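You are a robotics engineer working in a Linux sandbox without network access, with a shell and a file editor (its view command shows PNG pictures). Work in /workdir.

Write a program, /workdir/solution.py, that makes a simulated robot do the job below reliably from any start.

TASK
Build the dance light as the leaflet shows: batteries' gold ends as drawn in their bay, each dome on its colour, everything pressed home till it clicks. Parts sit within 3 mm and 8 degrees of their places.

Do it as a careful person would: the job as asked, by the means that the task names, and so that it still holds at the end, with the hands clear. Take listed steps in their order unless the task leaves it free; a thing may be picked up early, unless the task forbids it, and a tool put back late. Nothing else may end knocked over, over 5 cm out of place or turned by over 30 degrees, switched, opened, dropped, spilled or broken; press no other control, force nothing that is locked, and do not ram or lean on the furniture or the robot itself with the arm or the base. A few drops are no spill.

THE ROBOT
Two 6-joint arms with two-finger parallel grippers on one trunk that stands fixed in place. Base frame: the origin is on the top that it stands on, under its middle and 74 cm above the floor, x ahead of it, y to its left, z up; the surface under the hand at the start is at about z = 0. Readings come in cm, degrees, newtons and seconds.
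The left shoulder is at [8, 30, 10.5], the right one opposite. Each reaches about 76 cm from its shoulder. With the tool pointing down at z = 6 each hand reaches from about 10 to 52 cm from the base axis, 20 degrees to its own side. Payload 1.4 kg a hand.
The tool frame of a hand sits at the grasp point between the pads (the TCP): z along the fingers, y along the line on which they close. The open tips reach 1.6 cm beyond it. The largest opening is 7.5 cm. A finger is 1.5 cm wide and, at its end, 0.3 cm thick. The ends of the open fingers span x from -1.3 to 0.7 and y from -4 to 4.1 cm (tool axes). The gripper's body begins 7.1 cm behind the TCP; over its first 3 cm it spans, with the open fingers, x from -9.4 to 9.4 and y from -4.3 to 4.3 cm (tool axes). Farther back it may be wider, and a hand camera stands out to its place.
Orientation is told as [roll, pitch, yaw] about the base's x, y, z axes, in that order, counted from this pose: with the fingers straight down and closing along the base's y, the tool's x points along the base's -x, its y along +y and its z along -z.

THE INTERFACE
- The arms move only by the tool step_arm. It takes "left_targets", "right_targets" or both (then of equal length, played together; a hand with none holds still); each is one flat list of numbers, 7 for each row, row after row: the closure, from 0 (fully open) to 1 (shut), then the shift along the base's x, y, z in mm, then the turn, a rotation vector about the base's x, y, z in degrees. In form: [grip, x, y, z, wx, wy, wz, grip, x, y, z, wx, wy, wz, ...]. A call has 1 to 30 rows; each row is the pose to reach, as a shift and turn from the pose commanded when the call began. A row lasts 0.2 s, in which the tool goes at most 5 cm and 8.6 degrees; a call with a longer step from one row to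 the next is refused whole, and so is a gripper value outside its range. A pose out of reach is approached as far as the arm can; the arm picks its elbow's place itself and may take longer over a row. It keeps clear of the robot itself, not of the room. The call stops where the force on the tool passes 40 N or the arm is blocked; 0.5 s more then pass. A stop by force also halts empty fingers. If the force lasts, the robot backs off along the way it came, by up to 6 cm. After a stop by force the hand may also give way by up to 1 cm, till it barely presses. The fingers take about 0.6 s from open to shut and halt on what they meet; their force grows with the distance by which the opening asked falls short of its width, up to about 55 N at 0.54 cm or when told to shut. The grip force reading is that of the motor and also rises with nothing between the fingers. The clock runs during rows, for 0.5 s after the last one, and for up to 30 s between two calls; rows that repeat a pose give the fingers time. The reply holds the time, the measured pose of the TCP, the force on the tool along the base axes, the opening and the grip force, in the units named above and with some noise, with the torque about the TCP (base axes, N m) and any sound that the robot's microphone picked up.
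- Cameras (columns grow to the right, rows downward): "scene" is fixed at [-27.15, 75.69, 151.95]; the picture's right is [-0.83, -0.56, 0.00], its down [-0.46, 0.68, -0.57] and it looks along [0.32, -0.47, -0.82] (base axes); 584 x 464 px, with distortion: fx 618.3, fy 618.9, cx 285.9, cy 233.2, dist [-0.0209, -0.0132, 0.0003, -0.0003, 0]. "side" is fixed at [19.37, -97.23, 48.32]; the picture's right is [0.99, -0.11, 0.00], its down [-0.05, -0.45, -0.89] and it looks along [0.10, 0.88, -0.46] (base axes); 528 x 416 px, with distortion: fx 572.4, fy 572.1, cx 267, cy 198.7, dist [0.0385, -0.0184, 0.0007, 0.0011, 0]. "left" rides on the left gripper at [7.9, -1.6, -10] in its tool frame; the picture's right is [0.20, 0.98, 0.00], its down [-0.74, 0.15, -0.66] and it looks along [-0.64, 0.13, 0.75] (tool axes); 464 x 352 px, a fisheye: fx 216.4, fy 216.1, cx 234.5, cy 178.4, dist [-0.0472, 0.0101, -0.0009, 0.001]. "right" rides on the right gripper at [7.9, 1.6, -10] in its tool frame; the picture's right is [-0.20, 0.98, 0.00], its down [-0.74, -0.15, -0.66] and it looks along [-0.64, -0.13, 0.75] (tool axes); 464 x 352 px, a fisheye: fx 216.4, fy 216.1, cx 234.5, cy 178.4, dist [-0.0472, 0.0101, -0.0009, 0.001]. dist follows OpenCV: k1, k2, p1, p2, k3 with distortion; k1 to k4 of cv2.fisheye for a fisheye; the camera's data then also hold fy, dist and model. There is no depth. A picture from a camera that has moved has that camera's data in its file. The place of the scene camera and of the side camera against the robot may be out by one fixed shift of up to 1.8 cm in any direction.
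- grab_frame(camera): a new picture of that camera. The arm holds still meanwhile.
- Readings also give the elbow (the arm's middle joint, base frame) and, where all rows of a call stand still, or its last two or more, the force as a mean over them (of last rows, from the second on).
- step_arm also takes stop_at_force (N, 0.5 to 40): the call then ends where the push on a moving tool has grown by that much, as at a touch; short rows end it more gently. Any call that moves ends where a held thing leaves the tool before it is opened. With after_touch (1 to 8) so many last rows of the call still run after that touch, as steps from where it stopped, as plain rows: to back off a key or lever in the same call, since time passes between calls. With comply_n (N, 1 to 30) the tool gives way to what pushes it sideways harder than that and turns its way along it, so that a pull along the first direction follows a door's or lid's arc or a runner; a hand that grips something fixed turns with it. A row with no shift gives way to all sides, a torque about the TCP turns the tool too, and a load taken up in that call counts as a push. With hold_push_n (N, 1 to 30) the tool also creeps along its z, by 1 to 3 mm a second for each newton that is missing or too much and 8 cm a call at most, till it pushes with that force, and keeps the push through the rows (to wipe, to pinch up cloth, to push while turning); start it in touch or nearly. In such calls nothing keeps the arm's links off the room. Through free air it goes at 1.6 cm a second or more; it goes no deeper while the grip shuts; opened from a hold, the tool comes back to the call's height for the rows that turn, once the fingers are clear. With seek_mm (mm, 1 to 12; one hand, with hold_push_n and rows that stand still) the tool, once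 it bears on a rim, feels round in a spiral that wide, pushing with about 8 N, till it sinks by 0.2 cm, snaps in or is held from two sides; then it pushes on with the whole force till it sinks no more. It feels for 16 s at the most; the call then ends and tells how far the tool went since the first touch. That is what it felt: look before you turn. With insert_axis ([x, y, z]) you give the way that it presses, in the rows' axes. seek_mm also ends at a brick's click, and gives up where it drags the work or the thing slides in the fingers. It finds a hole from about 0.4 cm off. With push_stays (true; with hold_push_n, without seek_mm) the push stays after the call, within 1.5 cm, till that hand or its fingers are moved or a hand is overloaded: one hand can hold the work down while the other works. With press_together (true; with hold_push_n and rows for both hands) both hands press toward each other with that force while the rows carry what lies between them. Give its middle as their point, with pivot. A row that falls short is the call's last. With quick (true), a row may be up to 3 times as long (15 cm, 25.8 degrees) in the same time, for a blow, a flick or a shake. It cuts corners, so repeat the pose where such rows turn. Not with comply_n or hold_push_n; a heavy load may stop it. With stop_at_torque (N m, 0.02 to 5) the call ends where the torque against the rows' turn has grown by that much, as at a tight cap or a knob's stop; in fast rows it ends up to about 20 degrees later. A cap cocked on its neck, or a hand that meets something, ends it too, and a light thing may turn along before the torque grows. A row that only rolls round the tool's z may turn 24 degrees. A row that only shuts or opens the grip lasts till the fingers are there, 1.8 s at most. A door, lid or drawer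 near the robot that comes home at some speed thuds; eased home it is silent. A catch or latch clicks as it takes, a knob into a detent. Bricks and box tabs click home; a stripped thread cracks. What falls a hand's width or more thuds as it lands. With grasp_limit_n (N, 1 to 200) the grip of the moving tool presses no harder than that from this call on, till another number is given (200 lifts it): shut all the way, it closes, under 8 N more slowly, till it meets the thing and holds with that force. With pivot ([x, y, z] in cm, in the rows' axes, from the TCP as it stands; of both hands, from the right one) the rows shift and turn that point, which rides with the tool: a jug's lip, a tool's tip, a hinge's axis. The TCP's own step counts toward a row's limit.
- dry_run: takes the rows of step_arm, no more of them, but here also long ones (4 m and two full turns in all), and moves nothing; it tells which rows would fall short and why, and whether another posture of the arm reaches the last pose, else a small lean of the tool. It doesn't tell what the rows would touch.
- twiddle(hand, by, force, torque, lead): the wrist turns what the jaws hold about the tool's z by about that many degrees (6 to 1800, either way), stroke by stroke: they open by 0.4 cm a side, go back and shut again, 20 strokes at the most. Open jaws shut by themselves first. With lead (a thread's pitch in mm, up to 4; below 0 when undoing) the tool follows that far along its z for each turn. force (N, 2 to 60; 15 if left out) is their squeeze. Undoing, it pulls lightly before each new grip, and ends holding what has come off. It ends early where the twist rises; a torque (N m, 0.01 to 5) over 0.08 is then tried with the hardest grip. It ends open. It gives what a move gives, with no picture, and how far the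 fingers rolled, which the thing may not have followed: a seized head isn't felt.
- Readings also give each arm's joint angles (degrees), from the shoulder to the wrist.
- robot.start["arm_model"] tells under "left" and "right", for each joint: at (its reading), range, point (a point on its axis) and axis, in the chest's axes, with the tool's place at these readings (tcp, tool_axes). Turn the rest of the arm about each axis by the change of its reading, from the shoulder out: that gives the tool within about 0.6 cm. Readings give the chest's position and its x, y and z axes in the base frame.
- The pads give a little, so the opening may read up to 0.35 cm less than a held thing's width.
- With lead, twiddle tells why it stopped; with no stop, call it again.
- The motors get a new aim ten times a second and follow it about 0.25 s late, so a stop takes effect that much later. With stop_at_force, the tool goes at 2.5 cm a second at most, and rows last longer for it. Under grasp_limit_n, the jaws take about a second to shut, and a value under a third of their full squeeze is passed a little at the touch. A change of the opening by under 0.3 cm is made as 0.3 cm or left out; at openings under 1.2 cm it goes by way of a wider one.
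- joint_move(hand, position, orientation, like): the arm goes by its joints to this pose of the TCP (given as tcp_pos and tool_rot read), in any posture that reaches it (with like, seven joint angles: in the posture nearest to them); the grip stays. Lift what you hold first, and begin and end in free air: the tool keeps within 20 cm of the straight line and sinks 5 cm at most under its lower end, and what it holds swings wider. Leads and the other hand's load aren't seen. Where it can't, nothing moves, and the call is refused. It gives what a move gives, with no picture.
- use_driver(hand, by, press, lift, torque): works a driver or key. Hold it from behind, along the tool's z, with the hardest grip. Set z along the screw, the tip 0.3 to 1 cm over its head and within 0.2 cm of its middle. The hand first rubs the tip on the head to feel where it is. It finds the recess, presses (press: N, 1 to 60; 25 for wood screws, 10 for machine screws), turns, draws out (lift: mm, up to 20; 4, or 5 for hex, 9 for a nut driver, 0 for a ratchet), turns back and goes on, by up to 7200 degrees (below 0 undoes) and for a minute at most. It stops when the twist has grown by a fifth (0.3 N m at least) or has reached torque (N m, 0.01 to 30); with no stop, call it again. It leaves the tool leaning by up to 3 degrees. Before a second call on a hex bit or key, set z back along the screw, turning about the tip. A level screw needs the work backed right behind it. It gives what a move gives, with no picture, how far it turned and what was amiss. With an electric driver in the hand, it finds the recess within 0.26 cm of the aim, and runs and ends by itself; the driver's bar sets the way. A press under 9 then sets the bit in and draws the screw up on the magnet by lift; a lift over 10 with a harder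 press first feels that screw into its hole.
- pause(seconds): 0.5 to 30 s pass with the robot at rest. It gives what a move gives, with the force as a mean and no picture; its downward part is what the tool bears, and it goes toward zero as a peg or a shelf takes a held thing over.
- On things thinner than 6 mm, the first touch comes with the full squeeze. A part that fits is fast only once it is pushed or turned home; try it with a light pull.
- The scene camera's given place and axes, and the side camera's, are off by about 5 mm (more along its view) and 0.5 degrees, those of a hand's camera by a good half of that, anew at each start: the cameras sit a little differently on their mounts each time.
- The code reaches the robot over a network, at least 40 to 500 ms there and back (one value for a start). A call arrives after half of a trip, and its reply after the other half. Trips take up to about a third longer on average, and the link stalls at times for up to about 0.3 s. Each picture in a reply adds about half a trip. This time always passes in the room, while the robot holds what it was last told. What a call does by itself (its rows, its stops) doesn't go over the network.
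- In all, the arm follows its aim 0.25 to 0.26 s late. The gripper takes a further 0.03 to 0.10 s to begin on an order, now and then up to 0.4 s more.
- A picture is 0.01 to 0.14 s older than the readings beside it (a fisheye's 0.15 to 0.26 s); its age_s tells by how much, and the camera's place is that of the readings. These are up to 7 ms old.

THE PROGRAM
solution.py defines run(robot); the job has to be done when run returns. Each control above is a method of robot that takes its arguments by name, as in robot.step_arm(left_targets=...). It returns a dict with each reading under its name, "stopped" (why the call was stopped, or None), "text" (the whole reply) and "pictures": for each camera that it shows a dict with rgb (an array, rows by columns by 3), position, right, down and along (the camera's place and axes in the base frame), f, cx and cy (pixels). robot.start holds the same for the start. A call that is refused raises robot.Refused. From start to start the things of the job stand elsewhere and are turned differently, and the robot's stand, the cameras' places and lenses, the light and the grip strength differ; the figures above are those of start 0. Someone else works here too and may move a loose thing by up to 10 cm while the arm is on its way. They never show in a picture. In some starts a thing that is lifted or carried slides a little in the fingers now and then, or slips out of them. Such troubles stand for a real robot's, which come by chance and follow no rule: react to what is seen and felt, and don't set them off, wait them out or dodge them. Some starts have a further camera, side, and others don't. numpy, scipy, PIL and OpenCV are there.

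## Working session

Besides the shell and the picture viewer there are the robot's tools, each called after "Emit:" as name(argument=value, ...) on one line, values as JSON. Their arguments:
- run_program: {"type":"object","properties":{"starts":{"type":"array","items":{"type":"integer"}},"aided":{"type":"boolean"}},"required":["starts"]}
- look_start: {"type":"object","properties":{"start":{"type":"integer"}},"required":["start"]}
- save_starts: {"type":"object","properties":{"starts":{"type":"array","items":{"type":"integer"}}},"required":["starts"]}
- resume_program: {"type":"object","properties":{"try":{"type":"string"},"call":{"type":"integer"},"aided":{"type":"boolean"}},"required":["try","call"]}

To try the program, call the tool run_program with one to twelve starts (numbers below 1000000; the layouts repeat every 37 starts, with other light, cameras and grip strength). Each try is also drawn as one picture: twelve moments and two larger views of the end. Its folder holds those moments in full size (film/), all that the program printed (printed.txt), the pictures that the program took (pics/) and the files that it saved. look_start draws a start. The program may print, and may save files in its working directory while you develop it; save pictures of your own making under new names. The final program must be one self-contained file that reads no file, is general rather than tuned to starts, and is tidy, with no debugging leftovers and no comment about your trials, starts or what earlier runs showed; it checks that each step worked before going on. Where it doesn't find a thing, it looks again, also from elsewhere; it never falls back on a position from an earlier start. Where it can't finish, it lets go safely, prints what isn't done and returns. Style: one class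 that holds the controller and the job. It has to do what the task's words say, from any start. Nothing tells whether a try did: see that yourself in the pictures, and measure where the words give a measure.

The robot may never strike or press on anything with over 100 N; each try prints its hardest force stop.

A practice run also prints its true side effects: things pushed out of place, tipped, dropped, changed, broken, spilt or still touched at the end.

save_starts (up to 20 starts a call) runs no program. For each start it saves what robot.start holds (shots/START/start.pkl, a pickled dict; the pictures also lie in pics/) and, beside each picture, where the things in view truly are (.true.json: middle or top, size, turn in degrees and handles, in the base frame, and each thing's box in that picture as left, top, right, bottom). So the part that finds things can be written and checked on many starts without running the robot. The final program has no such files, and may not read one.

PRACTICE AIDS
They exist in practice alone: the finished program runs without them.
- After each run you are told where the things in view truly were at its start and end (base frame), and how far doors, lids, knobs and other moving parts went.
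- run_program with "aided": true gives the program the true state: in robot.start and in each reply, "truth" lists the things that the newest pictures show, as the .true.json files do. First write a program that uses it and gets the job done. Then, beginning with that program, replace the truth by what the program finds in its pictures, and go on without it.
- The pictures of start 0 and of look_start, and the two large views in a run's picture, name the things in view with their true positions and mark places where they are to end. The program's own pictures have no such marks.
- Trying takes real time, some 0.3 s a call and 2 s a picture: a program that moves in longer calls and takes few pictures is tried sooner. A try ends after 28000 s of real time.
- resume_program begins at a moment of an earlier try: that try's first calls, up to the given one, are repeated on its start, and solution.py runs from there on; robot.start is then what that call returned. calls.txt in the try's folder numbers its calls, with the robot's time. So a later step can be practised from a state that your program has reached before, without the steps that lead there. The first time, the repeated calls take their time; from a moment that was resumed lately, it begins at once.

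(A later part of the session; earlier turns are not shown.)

```bash
cd /workdir && cat src/c_kitvision.py src/d_partvision.py
```

```text
# ---------------------------------------------------------------- seeing the base

def camera_pose(picture):
    pose = shift(picture['position'])
    u, _, v = np.linalg.svd(np.c_[picture['right'], picture['down'], picture['along']])
    pose[:3, :3] = u @ v
    return pose


def make_view(picture):
    """A picture with its lens told as a polynomial in the ray's angle; `free` marks the pixels that show the room."""
    dist, rgb = picture['dist'], np.ascontiguousarray(picture['rgb'])
    free = np.zeros(rgb.shape[:2], np.uint8)
    free[3:-3, 3:-3] = 1
    if picture['model'] == 'fisheye':
        lens = np.r_[dist[::-1], 1]
        rows, columns = np.indices(free.shape)
        free[np.hypot(columns - free.shape[1] / 2, rows - free.shape[0] / 2) > 0.475 * free.shape[1]] = 0
    else:
        angle = np.linspace(0.01, 0.6, 40)
        flat = np.tan(angle)
        lens = np.polyfit(angle ** 2, flat * np.polyval([dist[4], dist[1], dist[0], 1], flat ** 2) / angle, 3)
    return Record(rgb=rgb, field=free, free=free, lens=lens, pose=camera_pose(picture), plain=True,
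                  focal=np.array([picture['f'], picture['fy']]), centre=np.array([picture['cx'], picture['cy']]))


def blank_out(view, points, grow=3):
    """Marks the outline of the points as hidden."""
    hull = cv2.convexHull(np.round(project(view, points)).astype(np.int32))
    cv2.fillConvexPoly(view.free, hull, 0)
    cv2.polylines(view.free, [hull], True, 0, 2 * grow + 1)


def mask_hand(view, width, grow=3):
    """The picture with the pixels marked that the gripper may hide."""
    masked = Record(**{**vars(view), 'free': view.field.copy()})
    for sign in (1, -1):
        blank_out(masked, apply(view.tool, finger_points(width, sign)), grow)
    blank_out(masked, apply(view.tool, np.stack(combinations((-10, 1), (-4.6, 0, 4.6), (-7, -10)), 1)))
    return masked


def is_free(view, pixels):
    return sample(view.free, pixels) > 0


def colour_masks(view, least=0.5):
    """The pixels that have each of the six colours."""
    hsv = cv2.cvtColor(cv2.GaussianBlur(view.rgb, (0, 0), 0.8).astype(np.float32) / 255, cv2.COLOR_RGB2HSV)
    hue, saturation, value = np.moveaxis(hsv, -1, 0)
    return {colour: ((hue - low) % 360 < (high - low) % 360) & (value > 0.2) & (view.free > 0)
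            & (saturation > {'orange': 0.6, 'yellow': 0.5}.get(colour, least)) for colour, (low, high) in HUES.items()}


def blobs(view, mask, height):
    """Patches of a mask, each with its place on a level plane and the area that it turns to the camera."""
    found = []
    for contour in cv2.findContours(mask.astype(np.uint8), cv2.RETR_EXTERNAL, cv2.CHAIN_APPROX_NONE)[0]:
        hull = cv2.convexHull(contour)
        moments = cv2.moments(hull)
        if moments['m00'] > 6:
            pixel = np.array([moments['m10'], moments['m01']]) / moments['m00']
            place = on_level(view, pixel, height)
            scale = view.focal[0] / norm(place - view.pose[:3, 3])
            found.append(Record(pixel=pixel, place=place, area=moments['m00'] / scale ** 2, hull=hull[:, 0]))
    return found


def find_kit(view, domed):
    """The rough pose of the base from the ring of colours, and the pixels of the discs that were matched."""
    spots = [[blob for blob in blobs(view, mask, TOP + 1.4 * (colour in domed)) if 2 < blob.area < 22]
             for colour, mask in colour_masks(view).items()]
    best = (3.0, None, None)
    for i, j in zip(*np.triu_indices(6, 1)):
        for a in spots[i]:
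            for b in spots[j]:
                span, ideal = b.place - a.place, SOCKETS[j] - SOCKETS[i]
                scale = norm(span) / norm(ideal)
                if not 0.75 < scale < 1.3:
                    continue
                spin = turn(2, heading(span) - heading(ideal))
                places = a.place + scale * apply(spin, SOCKETS - SOCKETS[i])
                matches, score = {}, 0
                for k, candidates in enumerate(spots):
                    misses = [norm((blob.place - places[k])[:2]) for blob in candidates]
                    if misses and min(misses) < 1.5:
                        matches[k] = candidates[int(np.argmin(misses))].pixel
                        score += 1 - 0.3 * min(misses)
                if score > best[0]:
                    best = (score, shift(*places.mean(0)[:2], 0) @ spin @ shift(-HUB[0], 0, 0), matches)
    return best[1:]


def find_edges(image, pixels, normals, reach):
    """Where along each normal the image falls most steeply, and how steeply."""
    steps = np.arange(-reach - 1, reach + 1.01, 0.25)
    profile = sample(image, pixels[:, None] + steps[:, None] * normals[:, None])
    fall = -4 * gaussian_filter1d(profile, 3, axis=1, order=1, mode='nearest')
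    peak = fall[:, 4:-4].argmax(1) + 4
    before, top, after = (fall[np.arange(len(peak)), peak + k] for k in (-1, 0, 1))
    return steps[peak] + 0.25 * np.clip((before - after) / (2 * (before - 2 * top + after) - 1e-9), -1, 1), top


def about_hub(six):
    return shift(HUB) @ twist(six) @ shift(-HUB)


def align_to_spots(view, kit, matches, domed):
    """The camera's pose in the base's own axes that puts the matched colours where they are seen."""
    start = invert(kit) @ view.pose
    points = np.array([SOCKETS[k] + 1.4 * Z * (list(HUES)[k] in domed) for k in matches])
    pixels = np.array(list(matches.values()))

    def misfit(six):
        return np.r_[(project(moved(view, about_hub(six) @ start), points) - pixels).ravel() / 1.5, six[:3], six[3:] / 3]
    return about_hub(least_squares(misfit, np.zeros(6), loss='soft_l1').x) @ start


def fit_discs(view, camera, solids):
    """Refines the camera's pose in the base's own axes on the rims of the coloured discs.

    Gives the pose and its covariance, or None where too little of the rims is found.
    """
    outward = np.tile(circle(1, 0, 48), (6, 1))
    points = np.repeat(SOCKETS, 48, 0) + DISC_RADIUS * outward
    seen = ~hidden(moved(view, camera), points, solids) & is_free(view, project(moved(view, camera), points))
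    points, outward = points[seen], outward[seen]
    if len(points) < 40:
        return None
    rgb = view.rgb.astype(np.float32)
    chroma = rgb.max(2) - rgb.min(2)
    for reach in (6, 3, 2):
        here = moved(view, camera)
        pixels = project(here, points)
        tangent = project(here, points + 0.01 * np.cross(Z, outward)) - pixels
        normals = unit(tangent[:, ::-1] * [1, -1])
        across = 100 * ((project(here, points + 0.01 * outward) - pixels) * normals).sum(1)
        normals *= np.sign(across)[:, None]
        offsets, strength = find_edges(chroma, pixels, normals, reach)
        good = (strength > 8) & (np.abs(across) > 3)
        edges = (pixels + offsets[:, None] * normals)[good]

        def misfit(x):
            rims = project(moved(view, about_hub(x) @ camera), points[good])
            return np.r_[(((rims - edges) * normals[good]).sum(1) + x[6]) / 0.2, x[:3], x[3:6] / 3, x[6]]
        fit = least_squares(misfit, np.zeros(7), loss='cauchy')
        camera = about_hub(fit.x) @ camera
    fitting = (np.abs(fit.fun[:-7]) < 3).sum()
    if fitting < max(35, 0.55 * (np.abs(across) > 3).sum()):
        return None
    return camera, 4 * np.linalg.inv(fit.jac.T @ fit.jac)[:6, :6]


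# ---------------------------------------------------------------- where the hands truly are

# What is unknown about an arm: the zeros of its joints, the place and tilt of its foot, and its camera's seat.
ARM_SPREAD = np.r_[1, 1, 1, 2.5, 2.5, 2.5, 0.7, 0.7, 0.7, 0.7, 0.7, 0.3, 0.3, 0.3, 0.3, 0.3, 0.3]
ARM_NOISE = np.array([0.04, 0.04, 0.04, 0.12, 0.12, 0.12])


def foot(side, errors):
    return shift(6, 30 * side, 0) @ twist(np.r_[errors[6:11], 0]) @ shift(-6, -30 * side, 0)


def true_tool(side, errors, q):
    """Where the tool is at given joint readings."""
    return foot(side, errors) @ links(side, q + errors[:6] + droop(side, q))[6]


def readings_for(side, errors, tool):
    """The joint readings at which the tool is truly at the given poses."""
    q = solve_joints(side, invert(foot(side, errors)) @ tool) - errors[:6]
    return q - droop(side, q)


def kit_pose(three):
    return shift(three[0], three[1], 0) @ turn(2, three[2]) @ shift(-HUB[0], 0, 0)


def jacobian(function, x, step=1e-3):
    value = function(x)
    return np.stack([(function(x + step * e) - value) / step for e in np.eye(len(x))], 1)
# ---------------------------------------------------------------- seeing the parts

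TINTS = np.array([[0.58, 1.0, 0.6], [0.58, -1.0, 0.6], [0.58, 0, -1.2]], np.float32)


def looks(view):
    """For each thing that a pixel may show, the pixels that look like it."""
    if not hasattr(view, 'looks'):
        rgb = cv2.GaussianBlur(view.rgb, (0, 0), 0.8).astype(np.float32) + 1
        grey = (view.free > 0) & (np.ptp(rgb, axis=2) < 0.18 * rgb.max(2)) & (rgb.max(2) > 60)
        cast = np.median(rgb[grey], 0) if grey.any() else np.full(3, 100)
        rgb /= cast * np.clip(1, *np.array([0.9, 1.4]) * rgb[view.free > 0].mean() / cast.mean())
        hue, saturation, value = np.moveaxis(cv2.cvtColor(rgb, cv2.COLOR_RGB2HSV), -1, 0)
        around = cv2.morphologyEx(value, cv2.MORPH_OPEN, np.ones((25, 25), np.uint8))
        contrast = np.abs(value - cv2.GaussianBlur(value, (0, 0), 2)) / (value + 0.3)

        def tinted(low, high, least, most):
            return (hue > low) & (hue < high) & (saturation > least) & (saturation < most)
        masks = dict(colour_masks(view, 0.38), mat=tinted(150, 198, 0.16, 0.55), tub=tinted(198, 230, 0.16, 0.55),
                     wood=tinted(15, 55, 0.22, 0.6) & (value > 0.8), gold=tinted(25, 58, 0.45, 1),
                     table=(saturation < 0.1) & (value > 0.5), paper=(saturation < 0.2) & (value > 1.15),
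                     grey=saturation < 0.2, white=(saturation < 0.33) & (value > np.clip(1.3 * around, 0.9, 1.15)),
                     pale=np.clip(2.5 * (value - np.maximum(around, 0.75) - 0.15), 0, 1) * (saturation < 0.33),
                     glitter=np.clip(20 * contrast - 0.3, 0, 1) * (saturation < 0.5))
        view.looks = {name: np.uint8(mask * 255.0) for name, mask in masks.items()}
    return view.looks


def look_at(view, name, pixels):
    """From 0 to 1: how much the pixels have the named look."""
    return sample(looks(view)[name], pixels) * np.float32(1 / 255)


def edge_field(view):
    """For each pixel the doubled direction of its edge, as a vector that grows to length one with the contrast."""
    if not hasattr(view, 'edges'):
        tints = cv2.GaussianBlur(view.rgb.astype(np.float32), (0, 0), 1.0) @ TINTS
        across, down = cv2.Sobel(tints, -1, 1, 0, ksize=1), cv2.Sobel(tints, -1, 0, 1, ksize=1)
        xx, yy, xy = (across * across).sum(2), (down * down).sum(2), (across * down).sum(2)
        view.grain = np.percentile((xx + yy)[view.free > 0], 35)
        field = np.dstack([xx - yy, 2 * xy]) / (xx + yy + 5 * view.grain + 30)[..., None]
        view.edges = np.round(field * 10000).astype(np.int16)
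    return view.edges


def edge_match(view, pixels, normals):
    """From -1 to 1: how well the picture's edges run along an outline."""
    field = sample(edge_field(view), pixels) / 10000
    x, y = normals[..., 0], normals[..., 1]
    return field[..., 0] * (x * x - y * y) + field[..., 1] * 2 * x * y


def outline(view, kind, pose, spacing=0.16):
    """A part's outline in a picture: points in the part's axes, their pixels, and the outward normals there."""
    eye = frame(view.pose[:3, 3], pose[:3, 3] - view.pose[:3, 3])
    to_eye = invert(eye) @ pose
    hulls = []
    for piece in pieces(kind):
        local = apply(to_eye, piece)
        flat = (local[:, :2] / local[:, 2:] * to_eye[2, 3]).astype(np.float32)
        order = cv2.convexHull(flat, returnPoints=False)[:, 0]
        order = np.r_[order, order[0]]
        hulls.append((piece[order], flat[order]))
    points, tangents, counts = [], [], []
    for index, (corners, flat) in enumerate(hulls):
        run = np.r_[0, np.cumsum(norm(np.diff(flat, axis=0)) + 1e-6)]
        marks = np.linspace(0, run[-1], int(np.clip(run[-1] / spacing, 8, 110)), endpoint=False) + 0.03
        side = np.minimum(np.searchsorted(run, marks) - 1, len(run) - 2)
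        share = ((marks - run[side]) / np.diff(run)[side])[:, None]
        spots, keep = flat[side] + share * np.diff(flat, axis=0)[side], np.ones(len(marks), bool)
        for other, (_, rim) in enumerate(hulls):
            if other != index and kind != 'cover':
                along = unit(np.diff(rim, axis=0))
                away = spots[:, None] - rim[:-1]
                keep &= (away[..., 0] * along[:, 1] - away[..., 1] * along[:, 0]).max(1) > 0.06
        step = np.diff(corners, axis=0)[side]
        counts.append(len(marks))
        points.append((corners[side] + share * step)[keep])
        tangents.append(unit(step)[keep])
    bright = (np.arange(sum(map(len, points))) < len(points[0])) & (kind == 'bulb')
    points, tangents = np.vstack(points), np.vstack(tangents)
    lens = apply(invert(pose), view.pose[:3, 3])
    if kind == 'bulb' and lens[2] < 0:  # its underside is dark metal, so the white ends at the near rim
        mirror = np.eye(3) - 2 * np.outer(*[unit(lens * [1, 1, 0])] * 2)
        under = bright & (points[:, 2] < 1e-6)
        points[under], tangents[under] = points[under] @ mirror, tangents[under] @ mirror
    pixels = project(view, apply(pose, points))
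    normals = unit(project(view, apply(pose, points + 0.01 * tangents)) - pixels)[:, ::-1] * [1, -1]
    seen = is_free(view, pixels)
    bright &= view.plain and eye[2, 2] < -0.5
    return Record(points=points[seen], pixels=pixels[seen], normals=normals[seen], bright=bright[seen],
                  share=seen.mean(), length=counts[0] * seen.mean())


def matches(views, kind, pose, shifts):
    """How well a part explains the edges in the pictures, at each of some small shifts from a pose."""
    total, weight = np.zeros(len(shifts)), 0.05
    for view in views:
        rim = outline(view, kind, pose)
        if len(rim.points):
            middle = middle_of(kind, pose)
            pixels = rim.pixels + (project(view, middle + shifts) - project(view, middle))[:, None]
            fit = edge_match(view, pixels, rim.normals)
            if rim.bright.any():
                inner, outer = (sample(view.rgb, pixels + k * rim.normals)[..., 0] + 15.0 for k in (-1.3, 1.3))
                fit = np.where(rim.bright, np.minimum(fit, np.tanh(4 * np.log(inner / outer))), fit)
            total += rim.share * (fit - 0.3).sum(1) / rim.length
            weight += rim.share
    return 0.3 * weight / (weight + 0.1) + total / weight


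def match(views, kind, pose):
    return matches(views, kind, pose, np.zeros((1, 3)))[0]


def scan(views, part, poses, reach, step, normal=Z, caution=0.04):
    """The poses, each shifted across the normal by up to reach to where it fits best; the best first."""
    steps = step * np.arange(-(reach // step), reach // step + 1)
    shifts = apply(frame(np.zeros(3), normal), np.stack(combinations(steps, steps, [0]), 1))
    found = []
    for pose in poses:
        fit = matches(views, part.kind, pose, shifts) - caution * norm(shifts) / reach
        pose = shift(shifts[fit.argmax()]) @ pose
        found.append((fit.max() + looks_right(views, part, pose), pose))
    return [pose for _, pose in sorted(found, key=lambda item: -item[0])]


def colour_steps(view, rim, reach):
    """Where across an outline the colour changes most, and by how much against the picture's grain."""
    steps = np.arange(-reach - 1, reach + 1.01, 0.25)
    line = rim.pixels[:, None] + steps[:, None] * rim.normals[:, None]
    sideways = rim.normals[:, None, ::-1] * [1, -1]
    profile = sum(sample(view.rgb, line + k * sideways).astype(np.float32) for k in (-1, 0, 1)) @ TINTS / 3
    change = gaussian_filter1d(profile, 3, axis=1, order=1, mode='nearest')
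    change = 8 * norm(change) * ~(rim.bright[:, None] & (change[..., 0] > 0))
    edge_field(view)
    change /= np.sqrt(view.grain + 6)
    favour = np.log(change + 0.1) - 0.35 * (steps / reach) ** 2
    peaks = (change[:, 4:-4] >= change[:, 3:-5]) & (change[:, 4:-4] >= change[:, 5:-3])
    peak = np.where(peaks, favour[:, 4:-4], -9).argmax(1) + 4
    before, top, after = (change[np.arange(len(peak)), peak + k] for k in (-1, 0, 1))
    offsets = steps[peak] + 0.25 * np.clip((before - after) / (2 * (before - 2 * top + after) - 1e-9), -1, 1)
    return offsets, top * peaks.any(1)


def refine(views, kind, pose, axes, spread, reaches=(0.3, 0.15, 0.1)):
    """Fits a part's outline to the pictures. It may shift and turn along the given axes by about the given spread."""
    change, rest = np.zeros(6), invert(axes) @ pose
    for search in reaches:
        pose = axes @ twist(change) @ rest
        nudged = np.array([axes @ twist(change + 1e-3 * e) @ rest for e in np.eye(6)])
        normal, right = np.diag(1 / np.square(spread)), -change / np.square(spread)
        for view in views:
            rim = outline(view, kind, pose)
            if len(rim.points) < 6:
                continue
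            reach = max(1.5, round(2 * search * view.focal[0] / norm(pose[:3, 3] - view.pose[:3, 3])) / 2)
            offsets, strength = colour_steps(view, rim, reach)
            slope = 1e3 * ((project(view, apply(nudged, rim.points)) - rim.pixels) * rim.normals).sum(-1).T
            slope = np.c_[slope, np.ones(len(slope))]
            weight = np.clip(strength / 3 - 0.6, 0, 1) / 0.6 ** 2
            leeway = np.r_[0.07, 0.07, 0.07, 0.3, 0.3, 0.3, 0.3]
            step = np.zeros(7)
            for _ in range(3):
                trust = weight / (1 + ((offsets - slope @ step) / (0.3 * reach)) ** 2)
                mine, pull = slope.T @ (slope * trust[:, None]), slope.T @ (trust * offsets)
                step = np.linalg.solve(mine + np.diag(1 / np.r_[0.3, 0.3, 0.3, 10, 10, 10, 0.3] ** 2), pull)
            soften = np.linalg.inv(np.eye(7) + mine * leeway ** 2)
            normal, right = normal + (soften @ mine)[:6, :6], right + (soften @ pull)[:6]
        change = change + np.linalg.solve(normal, right)
    return axes @ twist(change) @ rest


def swatch(views, pose, radius, height):
    """The mean colour of a band round a part."""
    total, weight = np.full(3, 1e-3), 1e-5
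    for view in views:
        eye = apply(invert(pose), view.pose[:3, 3])
        angle = np.radians(heading(eye) + np.array([-30, 0, 30]))
        pixels = project(view, apply(pose, np.c_[radius * np.cos(angle), radius * np.sin(angle), np.full(3, height)]))
        shares = is_free(view, pixels) * (1.01 - unit(eye)[2] ** 2)
        total, weight = total + shares @ sample(view.rgb, pixels), weight + shares.sum()
    return total / weight


def warmth(colour):
    return ((colour[0] + colour[1]) / 2 - colour[2]) / (colour.max() + 10)


def hole_below(views, pose):
    """Above zero if the lower end of the knob shows a dark hole and the upper end none."""
    total = 0
    for view in views:
        facing = unit(view.pose[:3, 3] - pose[:3, 3]) @ pose[:3, 2]
        face = np.vstack([circle(radius, 1.8 * (facing > 0), 8) for radius in (0.15, 0.7)])
        pixels = project(view, apply(pose, face))
        if is_free(view, pixels).all():
            middle, rim = sample(view.rgb, pixels).reshape(2, -1).mean(1) + 10
            total -= facing * (0.88 - middle / rim)
    return total


def looks_right(views, part, pose):
    """A mark, about zero if all is well, for how the part's colours and its two ends suit the pose."""
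    wrong, count = 0, 1e-3
    for view in views:
        across = KINDS[part.kind].width * unit(np.cross(pose[:3, 2], view.pose[:3, 3] - pose[:3, 3]))
        for look, height in KINDS[part.kind].coat:
            pixels = project(view, apply(pose, height * Z) + np.outer([-0.25, 0, 0.25], across))
            free = is_free(view, pixels)
            wrong, count = wrong + free @ (1 - look_at(view, look or part.colour, pixels)), count + free.sum()
    mark = -0.6 * wrong / count
    if part.kind == 'bulb':
        mark += 0.15 * np.tanh(12 * (warmth(swatch(views, pose, 0.6, 1.5)) - warmth(swatch(views, pose, 0.7, 0.5))))
    if part.kind == 'knob':
        mark += 0.15 * np.tanh(5 * hole_below(views, pose) - 10 * max(abs(warmth(swatch(views, pose, 1.0, 0.9))) - 0.06, 0))
    return mark


def merit_of(views, part, pose):
    return match(views, part.kind, pose) + looks_right(views, part, pose)


def locate(views, part, place, levels, reach, step, tips=(0,)):
    """Finds how a part rests on one of the levels near a place.

    Gives the pose, how well it fits, and by how much that is better than with the part turned quite otherwise.
    """
    kind, rivals = part.kind, []
    poses = (shift(*place[:2], levels)[:, None] @ resting_poses(kind, step, tips)).reshape(-1, 4, 4)
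    for pose in scan(views, part, poses, reach, max(0.12, reach / 12)):
        if len(rivals) < 4 and all(angle_between(pose[:3, 2], other[:3, 2]) + 60 * abs(pose[2, 3] - other[2, 3]) > 40
                                   for other in rivals):
            rivals.append(pose)
    poses = [refine(views, kind, pose, shift(middle_of(kind, pose)), [0.2, 0.2, 0.1, 0.5, 0.5, 10], (0.2, 0.15, 0.1))
             for pose in rivals]
    merits = np.array([merit_of(views, part, pose) for pose in poses])
    pose = poses[merits.argmax()]
    others = angle_between(np.array(poses)[:, :3, 2], pose[:3, 2]) > 50
    return pose, merits.max(), merits.max() - merits[others].max(initial=0)


def locate_closely(views, part, levels):
    """As locate, near where the part is thought to be; it may also lean on something."""
    kind, place = part.kind, middle_of(part.kind, part.pose)
    pose, fit, lead = locate(views, part, place, levels, 1.2, 15)
    if fit < 0.7 and kind in ('bulb', 'dome', 'battery', 'ball'):
        pose, fit, lead = max((pose, fit, lead), locate(views, part, place, levels, 1.2, 20, (-24, 24)),
                              key=lambda found: found[1] - 0.06 * (found[0] is not pose))
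    leaning = refine(views, kind, pose, shift(middle_of(kind, pose)), [0.3, 0.3, 0.3, 12, 12, 12], (0.3, 0.2, 0.15, 0.1))
    gain = merit_of(views, part, leaning) - fit
    return (leaning, fit + gain, lead) if gain > 0.06 else (pose, fit, lead)
```

```bash
cd /workdir && cat src/e_room.py
```

```text
# ---------------------------------------------------------------- seeing the room

CELL = 0.25
CELLS = np.stack(np.meshgrid(np.arange(0, 84, CELL), np.arange(-72, 72, CELL), indexing='ij'), -1)
MAT_SIZE = np.array([29.4, 21.0])
LEAFLET_SIZE, LEAFLET_LEAN = (42, 30), 27
TUB_HEIGHT, WOOD_HEIGHT = 11, 0.8


def clarity(view, points, pixels=None):
    """How well a picture shows points on the table: best from near and above."""
    away = view.pose[:3, 3] - points
    return (30 * np.maximum(away[..., 2], 0) / norm(away) ** 2) ** 3 * is_free(view, project(view, points) if pixels is None else pixels)


def clearest(views, place):
    """The two or three pictures that show a place best."""
    marks = np.array([clarity(view, np.r_[place, 1] + circle(1.5, 0, 4)).min() for view in views])
    return [views[k] for rank, k in enumerate(np.argsort(-marks)[:3]) if marks[k] >= (0, 0.03, 0.2)[rank] * marks.max()]


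def overhead(views, height, *names, backdrop=None):
    """Maps of a level plane: how well each cell is seen, and how much it has of each of the named looks.

    With a backdrop, only what is seen against its cells counts.
    """
    points = np.dstack([CELLS, np.broadcast_to(height, CELLS.shape[:2])]).astype(np.float32)
    seen, maps = 1e-3, [0] * len(names)
    for view in views:
        pixels, eye = project(view, points), view.pose[:3, 3]
        weight = np.float32(clarity(view, points, pixels))
        if backdrop is not None:
            weight *= at_cells(backdrop, points + (points - eye) * points[..., 2:] / (eye[2] - points[..., 2:]))
        seen = seen + weight
        maps = [total + weight * look_at(view, name, pixels) for total, name in zip(maps, names)]
    return [seen] + [total / seen for total in maps]


def mean_over(chart, size):
    """The mean of a map over a rectangle round each cell."""
    cells = 2 * np.round(np.array(size) / CELL / 2).astype(int) + 1
    return cv2.blur(np.float32(chart), (int(cells[1]), int(cells[0])), borderType=cv2.BORDER_CONSTANT)


def peaks(chart, apart, least, most):
    """The places of a map's highest peaks."""
    chart, found = chart.copy(), []
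    while len(found) < most and chart.max() > least:
        found.append(CELLS[np.unravel_index(chart.argmax(), chart.shape)])
        chart[norm(CELLS - found[-1]) < apart] = 0
    return found


def at_cells(chart, places):
    return sample(np.float32(chart), ((places[..., :2] - CELLS[0, 0]) / CELL)[..., ::-1])


def patches(mask, least):
    """The upright rectangles (middle, half size) round a map's patches that cover at least so much."""
    stats = cv2.connectedComponentsWithStats(np.uint8(mask))[2][1:]
    return [(CELLS[0, 0] + CELL * (np.array([top, left]) + np.array([rows - 1, columns - 1]) / 2),
             CELL * np.array([rows, columns]) / 2) for left, top, columns, rows, area in stats if area * CELL ** 2 > least]


def room_round(solids, height):
    """How far each cell of a level plane is from the solids."""
    points = np.dstack([CELLS, np.broadcast_to(height, CELLS.shape[:2])])
    return np.min([distance(solid, points) for solid in solids], 0)


def ground(room, places):
    """The height of the table, or of a mat, at the places."""
    return MAT * np.any([(np.abs(places[..., :2] - mat) < MAT_SIZE / 2).all(-1) for mat in room.mats], 0)


def map_room(views):
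    """The mats, the leaflet, the tub and the wall, and which cells are open table."""
    mat = overhead(views, MAT, 'mat')[1]
    room = Record(mats=peaks(mean_over(mat, MAT_SIZE), MAT_SIZE[0], 0.4, 2))
    if len(room.mats) < 2:
        return None
    room.solids = [box(shift(*middle, MAT / 2), (*MAT_SIZE / 2, MAT / 2)) for middle in room.mats]

    seen, paper, table = overhead(views, 0, 'paper', 'table')
    strip = mean_over(paper, (1.5, LEAFLET_SIZE[0]))
    foot = peaks(np.roll(strip, -3, 0) - np.roll(strip, 4, 0), 1, 0.25, 1)
    if not foot:
        return None
    x, y, yaw = combinations(np.arange(-1.5, 1.6, CELL), np.arange(-6, 6.1, 0.5), np.arange(-10, 11))
    feet = shift(foot[0][0] + x, foot[0][1] + y, 0) @ turn(2, yaw)
    inside = np.stack(combinations((0.4, 0.9), np.linspace(-0.49, 0.49, 40) * LEAFLET_SIZE[0], [0]), 1)
    foot = feet[(at_cells(paper, apply(feet, inside)) - at_cells(paper, apply(feet, inside - 1.3 * X))).sum(1).argmax()]
    tall = [box(foot @ turn(1, LEAFLET_LEAN) @ shift(10, 0, LEAFLET_SIZE[1] / 2),
                (10.2, LEAFLET_SIZE[0] / 2 + 0.5, LEAFLET_SIZE[1] / 2 + 0.5))]

    tub = mean_over(overhead(views, TUB_HEIGHT, 'tub')[1], (1, 1)) > 0.6
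    tall += [box(shift(*middle, TUB_HEIGHT / 2), (*half + 0.7, TUB_HEIGHT / 2 + 0.5)) for middle, half in patches(tub, 40)]

    beside = np.abs(np.abs(CELLS[0, :, 1] - foot[1, 3]) - LEAFLET_SIZE[0] / 2 - 18) < 10
    rows = np.average(table[:, beside], 1, seen[:, beside]) > 0.4
    tall.append(box(shift(CELLS[rows, 0, 0].max(initial=foot[0, 3] + 15) + 10, 0, 30), (10, 90, 30)))

    bare = cv2.morphologyEx(np.uint8(table + mat > 0.5), cv2.MORPH_CLOSE, np.ones((41, 41), np.uint8)) > 0
    room.open = bare & (room_round(tall + ROBOT_FEET, 0.1) > 0.3) & (CELLS[..., 0] > 5)
    room.solids += tall
    return room


def find_wood(views, room, parts):
    """The wooden rings, rails and holders on the mats."""
    wood = (overhead(views, MAT + 0.6, 'wood')[1] > 0.4) & (mean_over(ground(room, CELLS), (1.5, 1.5)) > 0.99 * MAT)
    for part in parts:
        if part.kind in ('battery', 'dome', 'ball'):
            wood &= norm(CELLS - part.pose[:2, 3]) > 0.5 + np.abs(skin(part.kind, 8) @ part.pose[:2, :3].T).max()
    return [box(shift(*middle, MAT + WOOD_HEIGHT / 2), (*half, WOOD_HEIGHT / 2), half.min())
            for middle, half in patches(wood, 0.4)]


def cover_chart(edges):
    """How much like the outline of the cover a map's edges are round each cell."""
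    points = np.stack(combinations(*[np.arange(-28, 29) * CELL] * 2, [0]), 1)
    best = 0
    for yaw in range(0, 180, 6):
        away = distance(box(turn(2, yaw), PLATE * [1, 1, 100]), points).reshape(57, 57)
        rim, inner = np.abs(away) < 0.3, (away < -0.6) & (away > -1.6)
        best = np.maximum(best, cv2.filter2D(np.float32(edges), -1, np.float32(rim / rim.sum() - inner / inner.sum())))
    return best


def levels_near(room, place):
    """The heights of what a part near a place may rest on."""
    return np.unique(ground(room, place[:2] + circle(2, 0, 8)[:, :2]))


def find_parts(views, room, where):
    """The parts that rest on the given cells, the plainest first."""
    level = ground(room, CELLS)
    *colours, gold, pale, wood, mat, table, edges = overhead(
        views, level + 1.2, *HUES, 'gold', 'pale', 'wood', 'mat', 'table', 'glitter', backdrop=room.open)[1:]
    flat = overhead(views, level + 0.3, 'glitter', backdrop=room.open)[1]
    glitter = mean_over(overhead(views, level + 4.2, 'glitter')[1], (5, 5)) * (room_round(room.solids[2:], 3.75) > 3)
    odd = mean_over(0.5 * edges + 0.5 * np.where(level > 0, 1 - mat, 1 - table) - wood, (1.5, 1.5))
    odd *= (mean_over(room.open, (6, 6)) > 0.99) * (1 - 3 * np.abs(mean_over(level, (3, 3)) - level))
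    # What to look for: kinds, colour, a map of where they may be, its least peak, how many peaks, and how far off.
    searches = [(['dome'], colour, mean_over(chart, (2, 2)), 0.35, 3, 1.0) for colour, chart in zip(HUES, colours)]
    searches += [(['battery'], None, mean_over(gold, (1.5, 1.5)), 0.25, 6, 2.2),
                 (['ball'], None, glitter, 0.3, 3, 2.4),
                 (['cover'], None, cover_chart(flat), 0.06, 5, 1.0),
                 (['bulb', 'knob'], None, mean_over(pale, (1, 1)), 0.3, 14, 0.8),
                 (['spindle'], None, odd, 0.3, 6, 1.2)]
    parts, space = [], np.where(where & room.open, 9.0, 0.0)
    for kinds, colour, chart, least, most, reach in searches:
        margin = 0.3 if 'bulb' in kinds else 0.9
        for place in peaks(chart * (space > margin), 1.3 * max(reach, KINDS[kinds[0]].width), least, most):
            if at_cells(space, place) > margin:
                near = clearest(views, place)
                guesses = [Record(kind=kind, colour=colour, seat=None, built=False) for kind in kinds]
                for part in guesses:
                    part.pose, part.fit, _ = locate(near, part, place, levels_near(room, place), reach, 30)
                part = max(guesses, key=lambda part: part.fit - 0.14 * (part.kind == 'knob'))
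                DEBUG.append((kinds, colour, place, at_cells(chart, place).round(2), [round(float(f.fit), 2) for f in guesses], middle_of(part.kind, part.pose), part.pose[:3, 2]))
                part.fit -= 0.12 * (part.kind == 'spindle' and part.pose[2, 2] < 0.5)
                if part.fit > KINDS[part.kind].least:
                    parts.append(part)
                    space = np.minimum(space, room_round(part_solids(part.kind, part.pose), middle_of(part.kind, part.pose)[2]))
    return sorted(parts, key=lambda part: -part.fit)
DEBUG = []


def gold_side(views, kit, seat):
    """Above zero if the battery drawn on the bay's floor at a seat has its gold end toward the base's y."""
    total = 0
    for sign in (1, -1):
        points = apply(kit, np.stack(combinations(BAY[0] + np.array([-0.5, 0, 0.5]), seat + sign * np.array([0.9, 1.3, 1.7]),
                                                  [BAY[2]]), 1))
        colours = [sample(view.rgb, project(view, points))[is_free(view, project(view, points))
                                                           & ~hidden(view, points, kit_solids(kit))] for view in views]
        if sum(map(len, colours)) < 6:
            return 0
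        total += sign * warmth(np.vstack(colours).mean(0))
    return total
```

```bash
cd /workdir && cat src/k_control.py
```

```text
# ---------------------------------------------------------------- the controller and the job

HOVER = 2.5  # how high over a part the hand begins to move straight
GRASP_GAP, RELEASE_GAP = 1.4, 0.7  # how much wider than a part the fingers are opened
GRIP_FORCE = 45
RELAY_COST = 2.5  # how much better a way home by way of the table has to be than the direct one
ATTEMPTS = 8
WANTED = {'battery': 2, 'bulb': 6}
# Till the room has been seen, the hands stay high and no farther ahead than they are at the start.
UNSEEN_ROOM = Record(solids=[box(shift(63, 0, 15), (15, 70, 15)), box(shift(30, 0, 4), (25, 70, 5))])


class Setback(Exception):
    """A step did not work out and has to be begun again."""


class NoWay(Setback):
    """The arm cannot get to where it is wanted."""


class DanceLight:

    def __init__(self, robot):
        self.robot = robot
        self.arms = [Record(name=name, side=side, errors=slice(first, first + 17), grip=0.0, held=None,
                            play=FRICTION.copy(), slack=np.zeros(6), motors=None)
                     for name, side, first in (('left', 1, 0), ('right', -1, 17))]
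        self.sounds = ''
        self.read(robot.start)
        for arm in self.arms:
            arm.command = arm.motors.copy()
            picture = robot.start['pictures'].get(arm.name) or self.grab(arm.name)
            arm.seat = invert(links(arm.side, arm.motors)[6]) @ camera_pose(picture)
        self.state = np.zeros(37)  # the errors of both arms, then x, y and yaw of the base
        self.state[34] = 30
        self.covariance = np.diag(np.r_[ARM_SPREAD, ARM_SPREAD, 5, 5, 20] ** 2)
        self.room, self.wood, self.parts = UNSEEN_ROOM, [], []
        self.mistakes = []  # the parts that a closer look did not bear out
        self.random = np.random.default_rng(0)

    # ---- readings

    def read(self, reply):
        self.reply = reply
        self.sounds += reply.get('heard') or ''
        for arm in self.arms:
            pose = shift(reply[arm.name + '_tcp_pos'])
            pose[:3, :3] = Rotation.from_euler('xyz', reply[arm.name + '_tool_rot'], degrees=True).as_matrix()
            motors = solve_joints(arm.side, pose @ DOWN)
            told = np.delete(reply[arm.name + '_joint angles'], 2)
            if not np.all(np.abs(motors - told) < 0.5):
                motors = told
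            if arm.motors is not None:
                arm.slack = np.clip(arm.slack + motors - arm.motors, -BACKLASH, BACKLASH)
            arm.motors, arm.q = motors, motors - arm.slack
            arm.width = reply[arm.name + '_gripper_width']
            arm.force = np.array(reply[arm.name + '_ft_force'])

    def grab(self, camera):
        return self.robot.grab_frame(camera=camera)['pictures'][camera]

    def other(self, arm):
        return self.arms[arm is self.arms[0]]

    def tool(self, arm, q=None):
        return true_tool(arm.side, self.state[arm.errors], arm.q if q is None else q)

    def postures(self, arm, tool):
        return readings_for(arm.side, self.state[arm.errors], tool)

    def camera_seat(self, arm):
        return arm.seat @ twist(self.state[arm.errors][11:])

    @property
    def kit(self):
        return kit_pose(self.state[34:])

    def look(self, arm):
        """A picture from the hand's camera, with the hand itself marked as hiding the room."""
        view = make_view(self.grab(arm.name))
        view.tool = self.tool(arm)
        view.pose = view.tool @ self.camera_seat(arm)
        arm.lens = mask_hand(view, arm.width)
        return arm.lens

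    # ---- moving

    def send(self, arm, commands, **options):
        """Plays joint commands as rows of the tool's pose; False if the arm was stopped."""
        poses = links(arm.side, np.vstack([arm.command, commands]))[6]
        rows = np.c_[np.full(len(commands), arm.grip), 10 * (poses[1:, :3, 3] - poses[0, :3, 3]),
                     untwist(poses[1:] @ invert(poses[0]))[:, 3:]]
        self.read(self.robot.step_arm(**{arm.name + '_targets': rows.ravel().tolist()}, **options))
        arm.command = arm.motors.copy() if self.reply['stopped'] else commands[-1]
        return not self.reply['stopped']

    def drive(self, arm, corners, pace=4.5, **options):
        """Plays joint commands along straight stretches, no more than pace cm a row."""
        fine = np.vstack([arm.command, corners])
        fine = np.vstack([np.linspace(a, b, 2 + int(np.abs(b - a).max()))[1:] for a, b in zip(fine, fine[1:])])
        poses = links(arm.side, np.vstack([arm.command, fine]))[6]
        effort = np.cumsum(np.maximum(norm(np.diff(poses[:, :3, 3], axis=0)) / pace,
                                      norm(untwist(poses[1:] @ invert(poses[:-1]))[:, 3:]) / 8.2) + 1e-6)
        marks = np.linspace(0, effort[-1], 2 + int(effort[-1]))[1:]
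        commands = np.stack([np.interp(marks, np.r_[0, effort], np.r_[a, b]) for a, b in zip(arm.command, fine.T)], 1)
        return all(self.send(arm, commands[first:first + 30], **options) for first in range(0, len(commands), 30))

    def lead(self, arm, path):
        """Commands that run ahead of a path of postures by what friction and backlash hold the joints back."""
        commands, at, ahead, play = [], arm.q, arm.command - arm.q, arm.play + BACKLASH
        for q in path:
            moving, way = np.abs(q - at) > 0.03, np.sign(q - at)
            needed = play * np.interp(np.abs(q - at), (0.1, 0.8), (0.7, 1))
            ahead = np.where(moving, way * np.clip(way * ahead, needed, play + 0.3), np.clip(ahead, -play - 0.3, play + 0.3))
            at = np.where(moving, q, at)
            commands.append(at + ahead)
        return np.array(commands)

    def follow(self, arm, path, pace=4.5):
        if not self.drive(arm, self.lead(arm, path), pace):
            raise Setback('the %s arm was stopped on its way' % arm.name)

    def solids(self, arm, ignore=None):
        """All that the arm has to keep clear of."""
        solids = self.room.solids + self.wood + kit_solids(self.kit) + ROBOT_FEET
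        for part in self.parts:
            if part is not arm.held and part is not ignore:
                solids = solids + part_solids(part.kind, self.place_of(part))
        other = self.other(arm)
        frames = links(other.side, PARKED)
        return solids + [box(frames[6] @ shift(0, 0, -10), (10.5, 7, 12)), box(frames[2] @ shift(14, 0, 4), (18, 4, 6)),
                         box(frames[1] @ shift(0, 0, 13), (4, 5, 17))]

    def gap(self, arm, q, width=None, ignore=None, load=True):
        """How far the arm, with what it holds, is from everything else at each posture."""
        balls = hand_balls(arm.side, arm.width if width is None else width)
        if load and arm.held:
            rim = apply(arm.held.grasp, skin(arm.held.kind, 8))
            balls = np.vstack([balls, np.c_[rim, np.zeros(len(rim))]])
        hand = apply(self.tool(arm, q), balls[:, :3])
        folded = (distance(UPPER_ARM_SOLID, apply(invert(links(arm.side, q)[1]), hand)) - balls[:, 3]).min(1)
        points, radii = arm_balls(arm.side, q + self.state[arm.errors][:6])
        return np.minimum(folded, clearance(np.concatenate([hand, points], 1), np.r_[balls[:, 3], radii],
                                            self.solids(arm, ignore)))

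    def route(self, arm, goal):
        """The corners of a way to a posture that keeps clear of everything."""
        def is_clear(a, b):
            path = np.linspace(a, b, 3 + int(np.abs(b - a).max() / 2))
            away = np.abs(path[:, None] - [arm.q, goal]).max(2)
            return np.all(self.gap(arm, path) > np.minimum((ends - 0.25 + 0.06 * away).min(1), 2.0))

        def ways_out(q):
            tool = self.tool(arm, q)
            lifted = [shift(0, 0, rise) @ tool @ shift(0, 0, -back) for rise, back in ((4, 0), (2, 5), (10, 0), (6, 9))]
            folded = [q + share * (PARKED - q) * [0, 1, 1, 0, 0, 0] for share in (0.3, 0.6, 1)]
            return [[q]] + [[q, via] for via in list(self.postures(arm, np.array(lifted))) + folded
                            if joint_margin(via) > 0 and is_clear(q, via)]

        def length(way):
            return (20 + np.abs(np.diff(way, axis=0)).max(1)).sum()
        ends = self.gap(arm, np.array([arm.q, goal]))
        if is_clear(arm.q, goal):
            return [goal]
        trees = ways_out(arm.q), ways_out(goal)
        pairs = [(first, last) for first in trees[0] for last in trees[1]]
        for _ in range(300):
            for first, last in sorted(pairs, key=lambda pair: length(pair[0] + pair[1][::-1])):
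                if is_clear(first[-1], last[-1]):
                    way, corners = first + last[::-1], []
                    while len(way) > 1:
                        way = way[next((k for k in range(len(way) - 1, 1, -1) if is_clear(way[0], way[k])), 1):]
                        corners.append(way[0])
                    return corners
            target = self.random.uniform([-70, -40, 40, -30, 40, -110], [90, 50, 140, 85, 140, 110])
            nearest = [min(tree, key=lambda way: norm(way[-1] - target)) for tree in trees]
            steps = [way[-1] + (target - way[-1]) * min(1, 35 / norm(target - way[-1])) for way in nearest]
            pairs = []
            for k, (way, step) in enumerate(zip(nearest, steps)):
                if is_clear(way[-1], step):
                    trees[k].append(way + [step])
                    pair = [trees[k][-1], min(trees[1 - k], key=lambda other: norm(other[-1] - step))]
                    pairs.append(pair[::1 - 2 * k])
        raise NoWay('no clear way for the %s arm' % arm.name)

    def travel(self, arm, goal):
        other = self.other(arm)
        if goal is not PARKED and np.abs(other.q - PARKED).max() > 5:
            self.park(other)
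        for corner in self.route(arm, goal):
            self.follow(arm, [corner], 3.0 if arm.held else 4.5)

    def park(self, arm):
        """Takes the arm out of the way; the move by joints there makes sure of what the arm is commanded."""
        self.travel(arm, PARKED)
        tool = links(arm.side, PARKED)[6]
        self.read(self.robot.joint_move(hand=arm.name, position=tool[:3, 3].tolist(), like=np.insert(PARKED, 2, 0).tolist(),
                                        orientation=Rotation.from_matrix((tool @ DOWN)[:3, :3]).as_euler('xyz', True).tolist()))
        arm.command = PARKED.copy()

    def line(self, arm, tool):
        """The postures that lead the tool along a straight line."""
        start = self.tool(arm)
        count = 2 + int(norm(tool[:3, 3] - start[:3, 3]))
        path = self.postures(arm, between(start, tool, np.linspace(0, 1, count)[1:]))
        if np.isnan(path).any():
            raise Setback('out of reach')
        return np.clip(path, *LIMITS.T)

    def glide(self, arm, tool, pace=1.0):
        self.follow(arm, self.line(arm, tool), pace)

    def settle(self, arm, tool, tolerance=0.07, most=4):
        """Nudges the joints till the tool rests at the pose."""
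        for _ in range(most):
            miss = (self.tool(arm) - tool)[:3, 3]
            if norm(miss * [1, 1, 0.3]) < tolerance:
                break
            self.glide(arm, tool, 0.15)

    def press(self, arm, tool, point, force, way=()):
        """Aims the tool at a pose and winds the soft joints up so far that it bears down on the point with the force."""
        q = self.line(arm, tool)[-1]
        wound = wind_up(arm.side, q, point, force)
        wound *= min(1, MOST_WIND_UP / (np.abs(wound).max() + 1e-9))
        last = q + np.clip(10 * wound, -1, 1) * (arm.play + BACKLASH) + wound
        self.drive(arm, list(self.lead(arm, way)) + [last], 0.2 + force / 25)

    def set_grip(self, arm, width, **options):
        arm.grip = float(np.clip(1 - width / OPENING, 0, 1))
        self.send(arm, np.tile(arm.command, (2, 1)), **options)

    # ---- looking

    def viewpoints(self, arm, target, reach, steepest=35, count=1500, gap=2.5):
        """Postures from which the camera sees the target clear of the fingers, at most so far from straight down."""
        random = self.random
        slant, azimuth = steepest * np.sqrt(random.uniform(0, 1, count)), random.uniform(-180, 180, count)
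        sight = turn(2, azimuth) @ turn(1, 180 - slant) @ turn(2, random.uniform(-180, 180, count))
        tools = (shift(target) @ sight @ shift(0, 0, -reach) @ turn(1, random.uniform(10, 24, count))
                 @ shift(-arm.seat[:3, 3]))
        q = self.postures(arm, tools)
        q = q[joint_margin(q) > 5][:250]
        return q[self.gap(arm, q) > gap] if len(q) else q

    def survey(self, arm, spots, reach=32, most=8):
        """Takes pictures till each of the spots on the table has been seen twice from near and above."""
        targets = spots[self.random.integers(0, len(spots), 30)]
        choices = np.vstack([self.viewpoints(arm, target, reach, 40, 60) for target in targets])
        cameras = self.tool(arm, choices) @ self.camera_seat(arm)
        away = cameras[:, None, :3, 3] - spots
        worth = np.clip(2.2 - norm(away) / reach, 0, 1) * np.clip((60 - angle_between(away, Z)) / 25, 0, 1)
        worth *= is_free(arm.lens, project(moved(arm.lens, np.eye(4)), apply(invert(cameras), spots)))
        wanted, chosen = np.full(len(spots), 1.8), []
        while len(choices) and len(chosen) < most:
            gain = np.minimum(worth, wanted).dot(wanted)
            if gain.max() < 0.04 * len(spots):
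                break
            chosen.append(choices[gain.argmax()])
            wanted = np.maximum(wanted - worth[gain.argmax()], 0)
            worth[norm(cameras[:, :3, 3] - cameras[gain.argmax(), :3, 3]) < 0.3 * reach] = 0
        return list(self.tour(arm, chosen))

    def tour(self, arm, postures):
        """Yields a picture from each of the postures that the arm can get to."""
        while postures:
            postures.sort(key=lambda q: np.abs(q - arm.q).max())
            try:
                self.travel(arm, postures.pop(0))
            except NoWay:
                continue
            yield self.look(arm)

    def sight_kit(self, arm, view):
        """Learns from a picture of the base where it stands and how the arm is truly built.

        Gives the pose that the base has for this arm in this posture, or None if the picture does not show it.
        """
        domed = [part.colour for part in self.parts if part.kind == 'dome' and part.built]
        solids = kit_solids(np.eye(4))[4:]
        solids += [solid for part in self.parts if part.built for solid in part_solids(part.kind, part.seat)]
        if arm.held:
            solids += part_solids(arm.held.kind, invert(self.kit) @ view.tool @ arm.held.grasp)
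        kit, matches = find_kit(view, domed)
        if kit is not None:
            fit = fit_discs(view, align_to_spots(view, kit, matches, domed), solids)
        else:
            kit, fit = self.kit, fit_discs(view, invert(self.kit) @ view.pose, solids)
        if not fit:
            return None
        camera, spread = fit

        def misfit(state):
            errors = state[arm.errors]
            expected = invert(kit_pose(state[34:])) @ true_tool(arm.side, errors, arm.q) @ arm.seat @ twist(errors[11:])
            return untwist(shift(-HUB) @ expected @ invert(camera) @ shift(HUB))
        noise = spread + np.diag(ARM_NOISE ** 2)
        slope, miss = jacobian(misfit, self.state), misfit(self.state)
        if miss @ np.linalg.solve(slope @ self.covariance @ slope.T + noise, miss) > 40 or self.covariance[36, 36] > 99:
            self.forget_kit(5, 20)
            self.state[34:] = *apply(kit, HUB)[:2], heading(kit[:3, 0])
        state = self.state
        for _ in range(3):
            slope = jacobian(misfit, state)
            gain = self.covariance @ slope.T @ np.linalg.inv(slope @ self.covariance @ slope.T + noise)
            state = self.state - gain @ (misfit(state) + slope @ (self.state - state))
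        self.state, self.covariance = state, self.covariance - gain @ slope @ self.covariance
        self.note('kit', arm.name, miss, misfit(state), state[34:], np.sqrt(np.diag(spread)))
        leeway = np.diag((3 * ARM_NOISE) ** 2)
        return self.kit @ about_hub(leeway @ np.linalg.solve(leeway + spread, misfit(state)))

    def forget_kit(self, shifted, turned):
        """Allows for the base having been moved by about so much."""
        self.covariance[34:, 34:] += np.diag([shifted, shifted, turned]) ** 2

    def find_base(self, arm):
        """Looks for the base from above, first where it is thought to be and then round about."""
        hub = apply(self.kit, HUB)
        for target in np.vstack([hub, hub, hub + circle(12, 0, 5), [(25, y, TOP) for y in (0, 25, -25)]]):
            choices = self.viewpoints(arm, target, 26 if arm.held is None else 30)
            if len(choices):
                self.travel(arm, choices[np.abs(choices - arm.q).max(1).argmin()])
                if self.sight_kit(arm, self.look(arm)) is not None:
                    return
        raise Setback('the base is not to be seen')

    def calibrate(self, arm):
        """Looks at the base from postures that differ as much as may be."""
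        self.find_base(arm)
        hub = apply(self.kit, HUB)
        choices = np.vstack([self.viewpoints(arm, hub, reach, 50) for reach in (15, 20, 25)])
        chosen = [arm.q]
        for _ in range(7):
            apart = norm((choices[:, None] - chosen) * [1, 1, 1, 1, 1, 0.7]).min(1)
            chosen.append(choices[apart.argmax()])
        for view in self.tour(arm, chosen[1:]):
            self.sight_kit(arm, view)

    def take_stock(self, reach):
        """Looks over the whole table to learn what stands where."""
        spots = np.stack(combinations(np.arange(10, 70, 3.0), np.arange(-63, 64, 3.0), [0]), 1)
        if self.room is not UNSEEN_ROOM:
            spots = spots[at_cells(self.room.open, spots) > 0.5]
        views = []
        for arm in self.arms:
            far = norm(spots[:, :2] - [6, 30 * arm.side])
            views += self.survey(arm, spots[(spots[:, 1] * arm.side > -3) & (far > 7) & (far < 63)], reach, int(8200 / reach ** 2))
            self.find_base(arm)
        self.park(arm)
        for view in views:
            blank_out(view, apply(self.kit, KIT_SIZE * np.stack(combinations((-1, 0, 1), (-1, 0, 1), (0, 1)), 1)), 1)
        if self.room is UNSEEN_ROOM:
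            self.room = map_room(views) or UNSEEN_ROOM
            if self.room is UNSEEN_ROOM:
                raise Setback('the mats and the leaflet are not to be seen')
        found = find_parts(views, self.room, room_round([box(self.kit, KIT_SIZE)], 1) > 0)
        self.parts = [part for part in self.parts if part.built]
        for part in sorted(found, key=self.doubt):
            if len(self.like(part)) < WANTED.get(part.kind, 1):
                self.parts.append(part)
        self.wood = find_wood(views, self.room, [part for part in self.parts if not part.built])
        self.note('stock', [(part.kind, part.colour, round(part.fit, 2), middle_of(part.kind, part.pose)) for part in self.parts if not part.built])

    def like(self, sort):
        """The known parts of the same kind and colour."""
        return [part for part in self.parts if (part.kind, part.colour) == (sort.kind, sort.colour)]

    def doubt(self, part):
        """Low for a part that fits the pictures well and is not where one was wrongly seen before."""
        return 0.2 * sum(other.kind == part.kind and norm((other.pose - part.pose)[:3, 3]) < 2 for other in self.mistakes) - part.fit

    def note(self, *what):
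        pass
```

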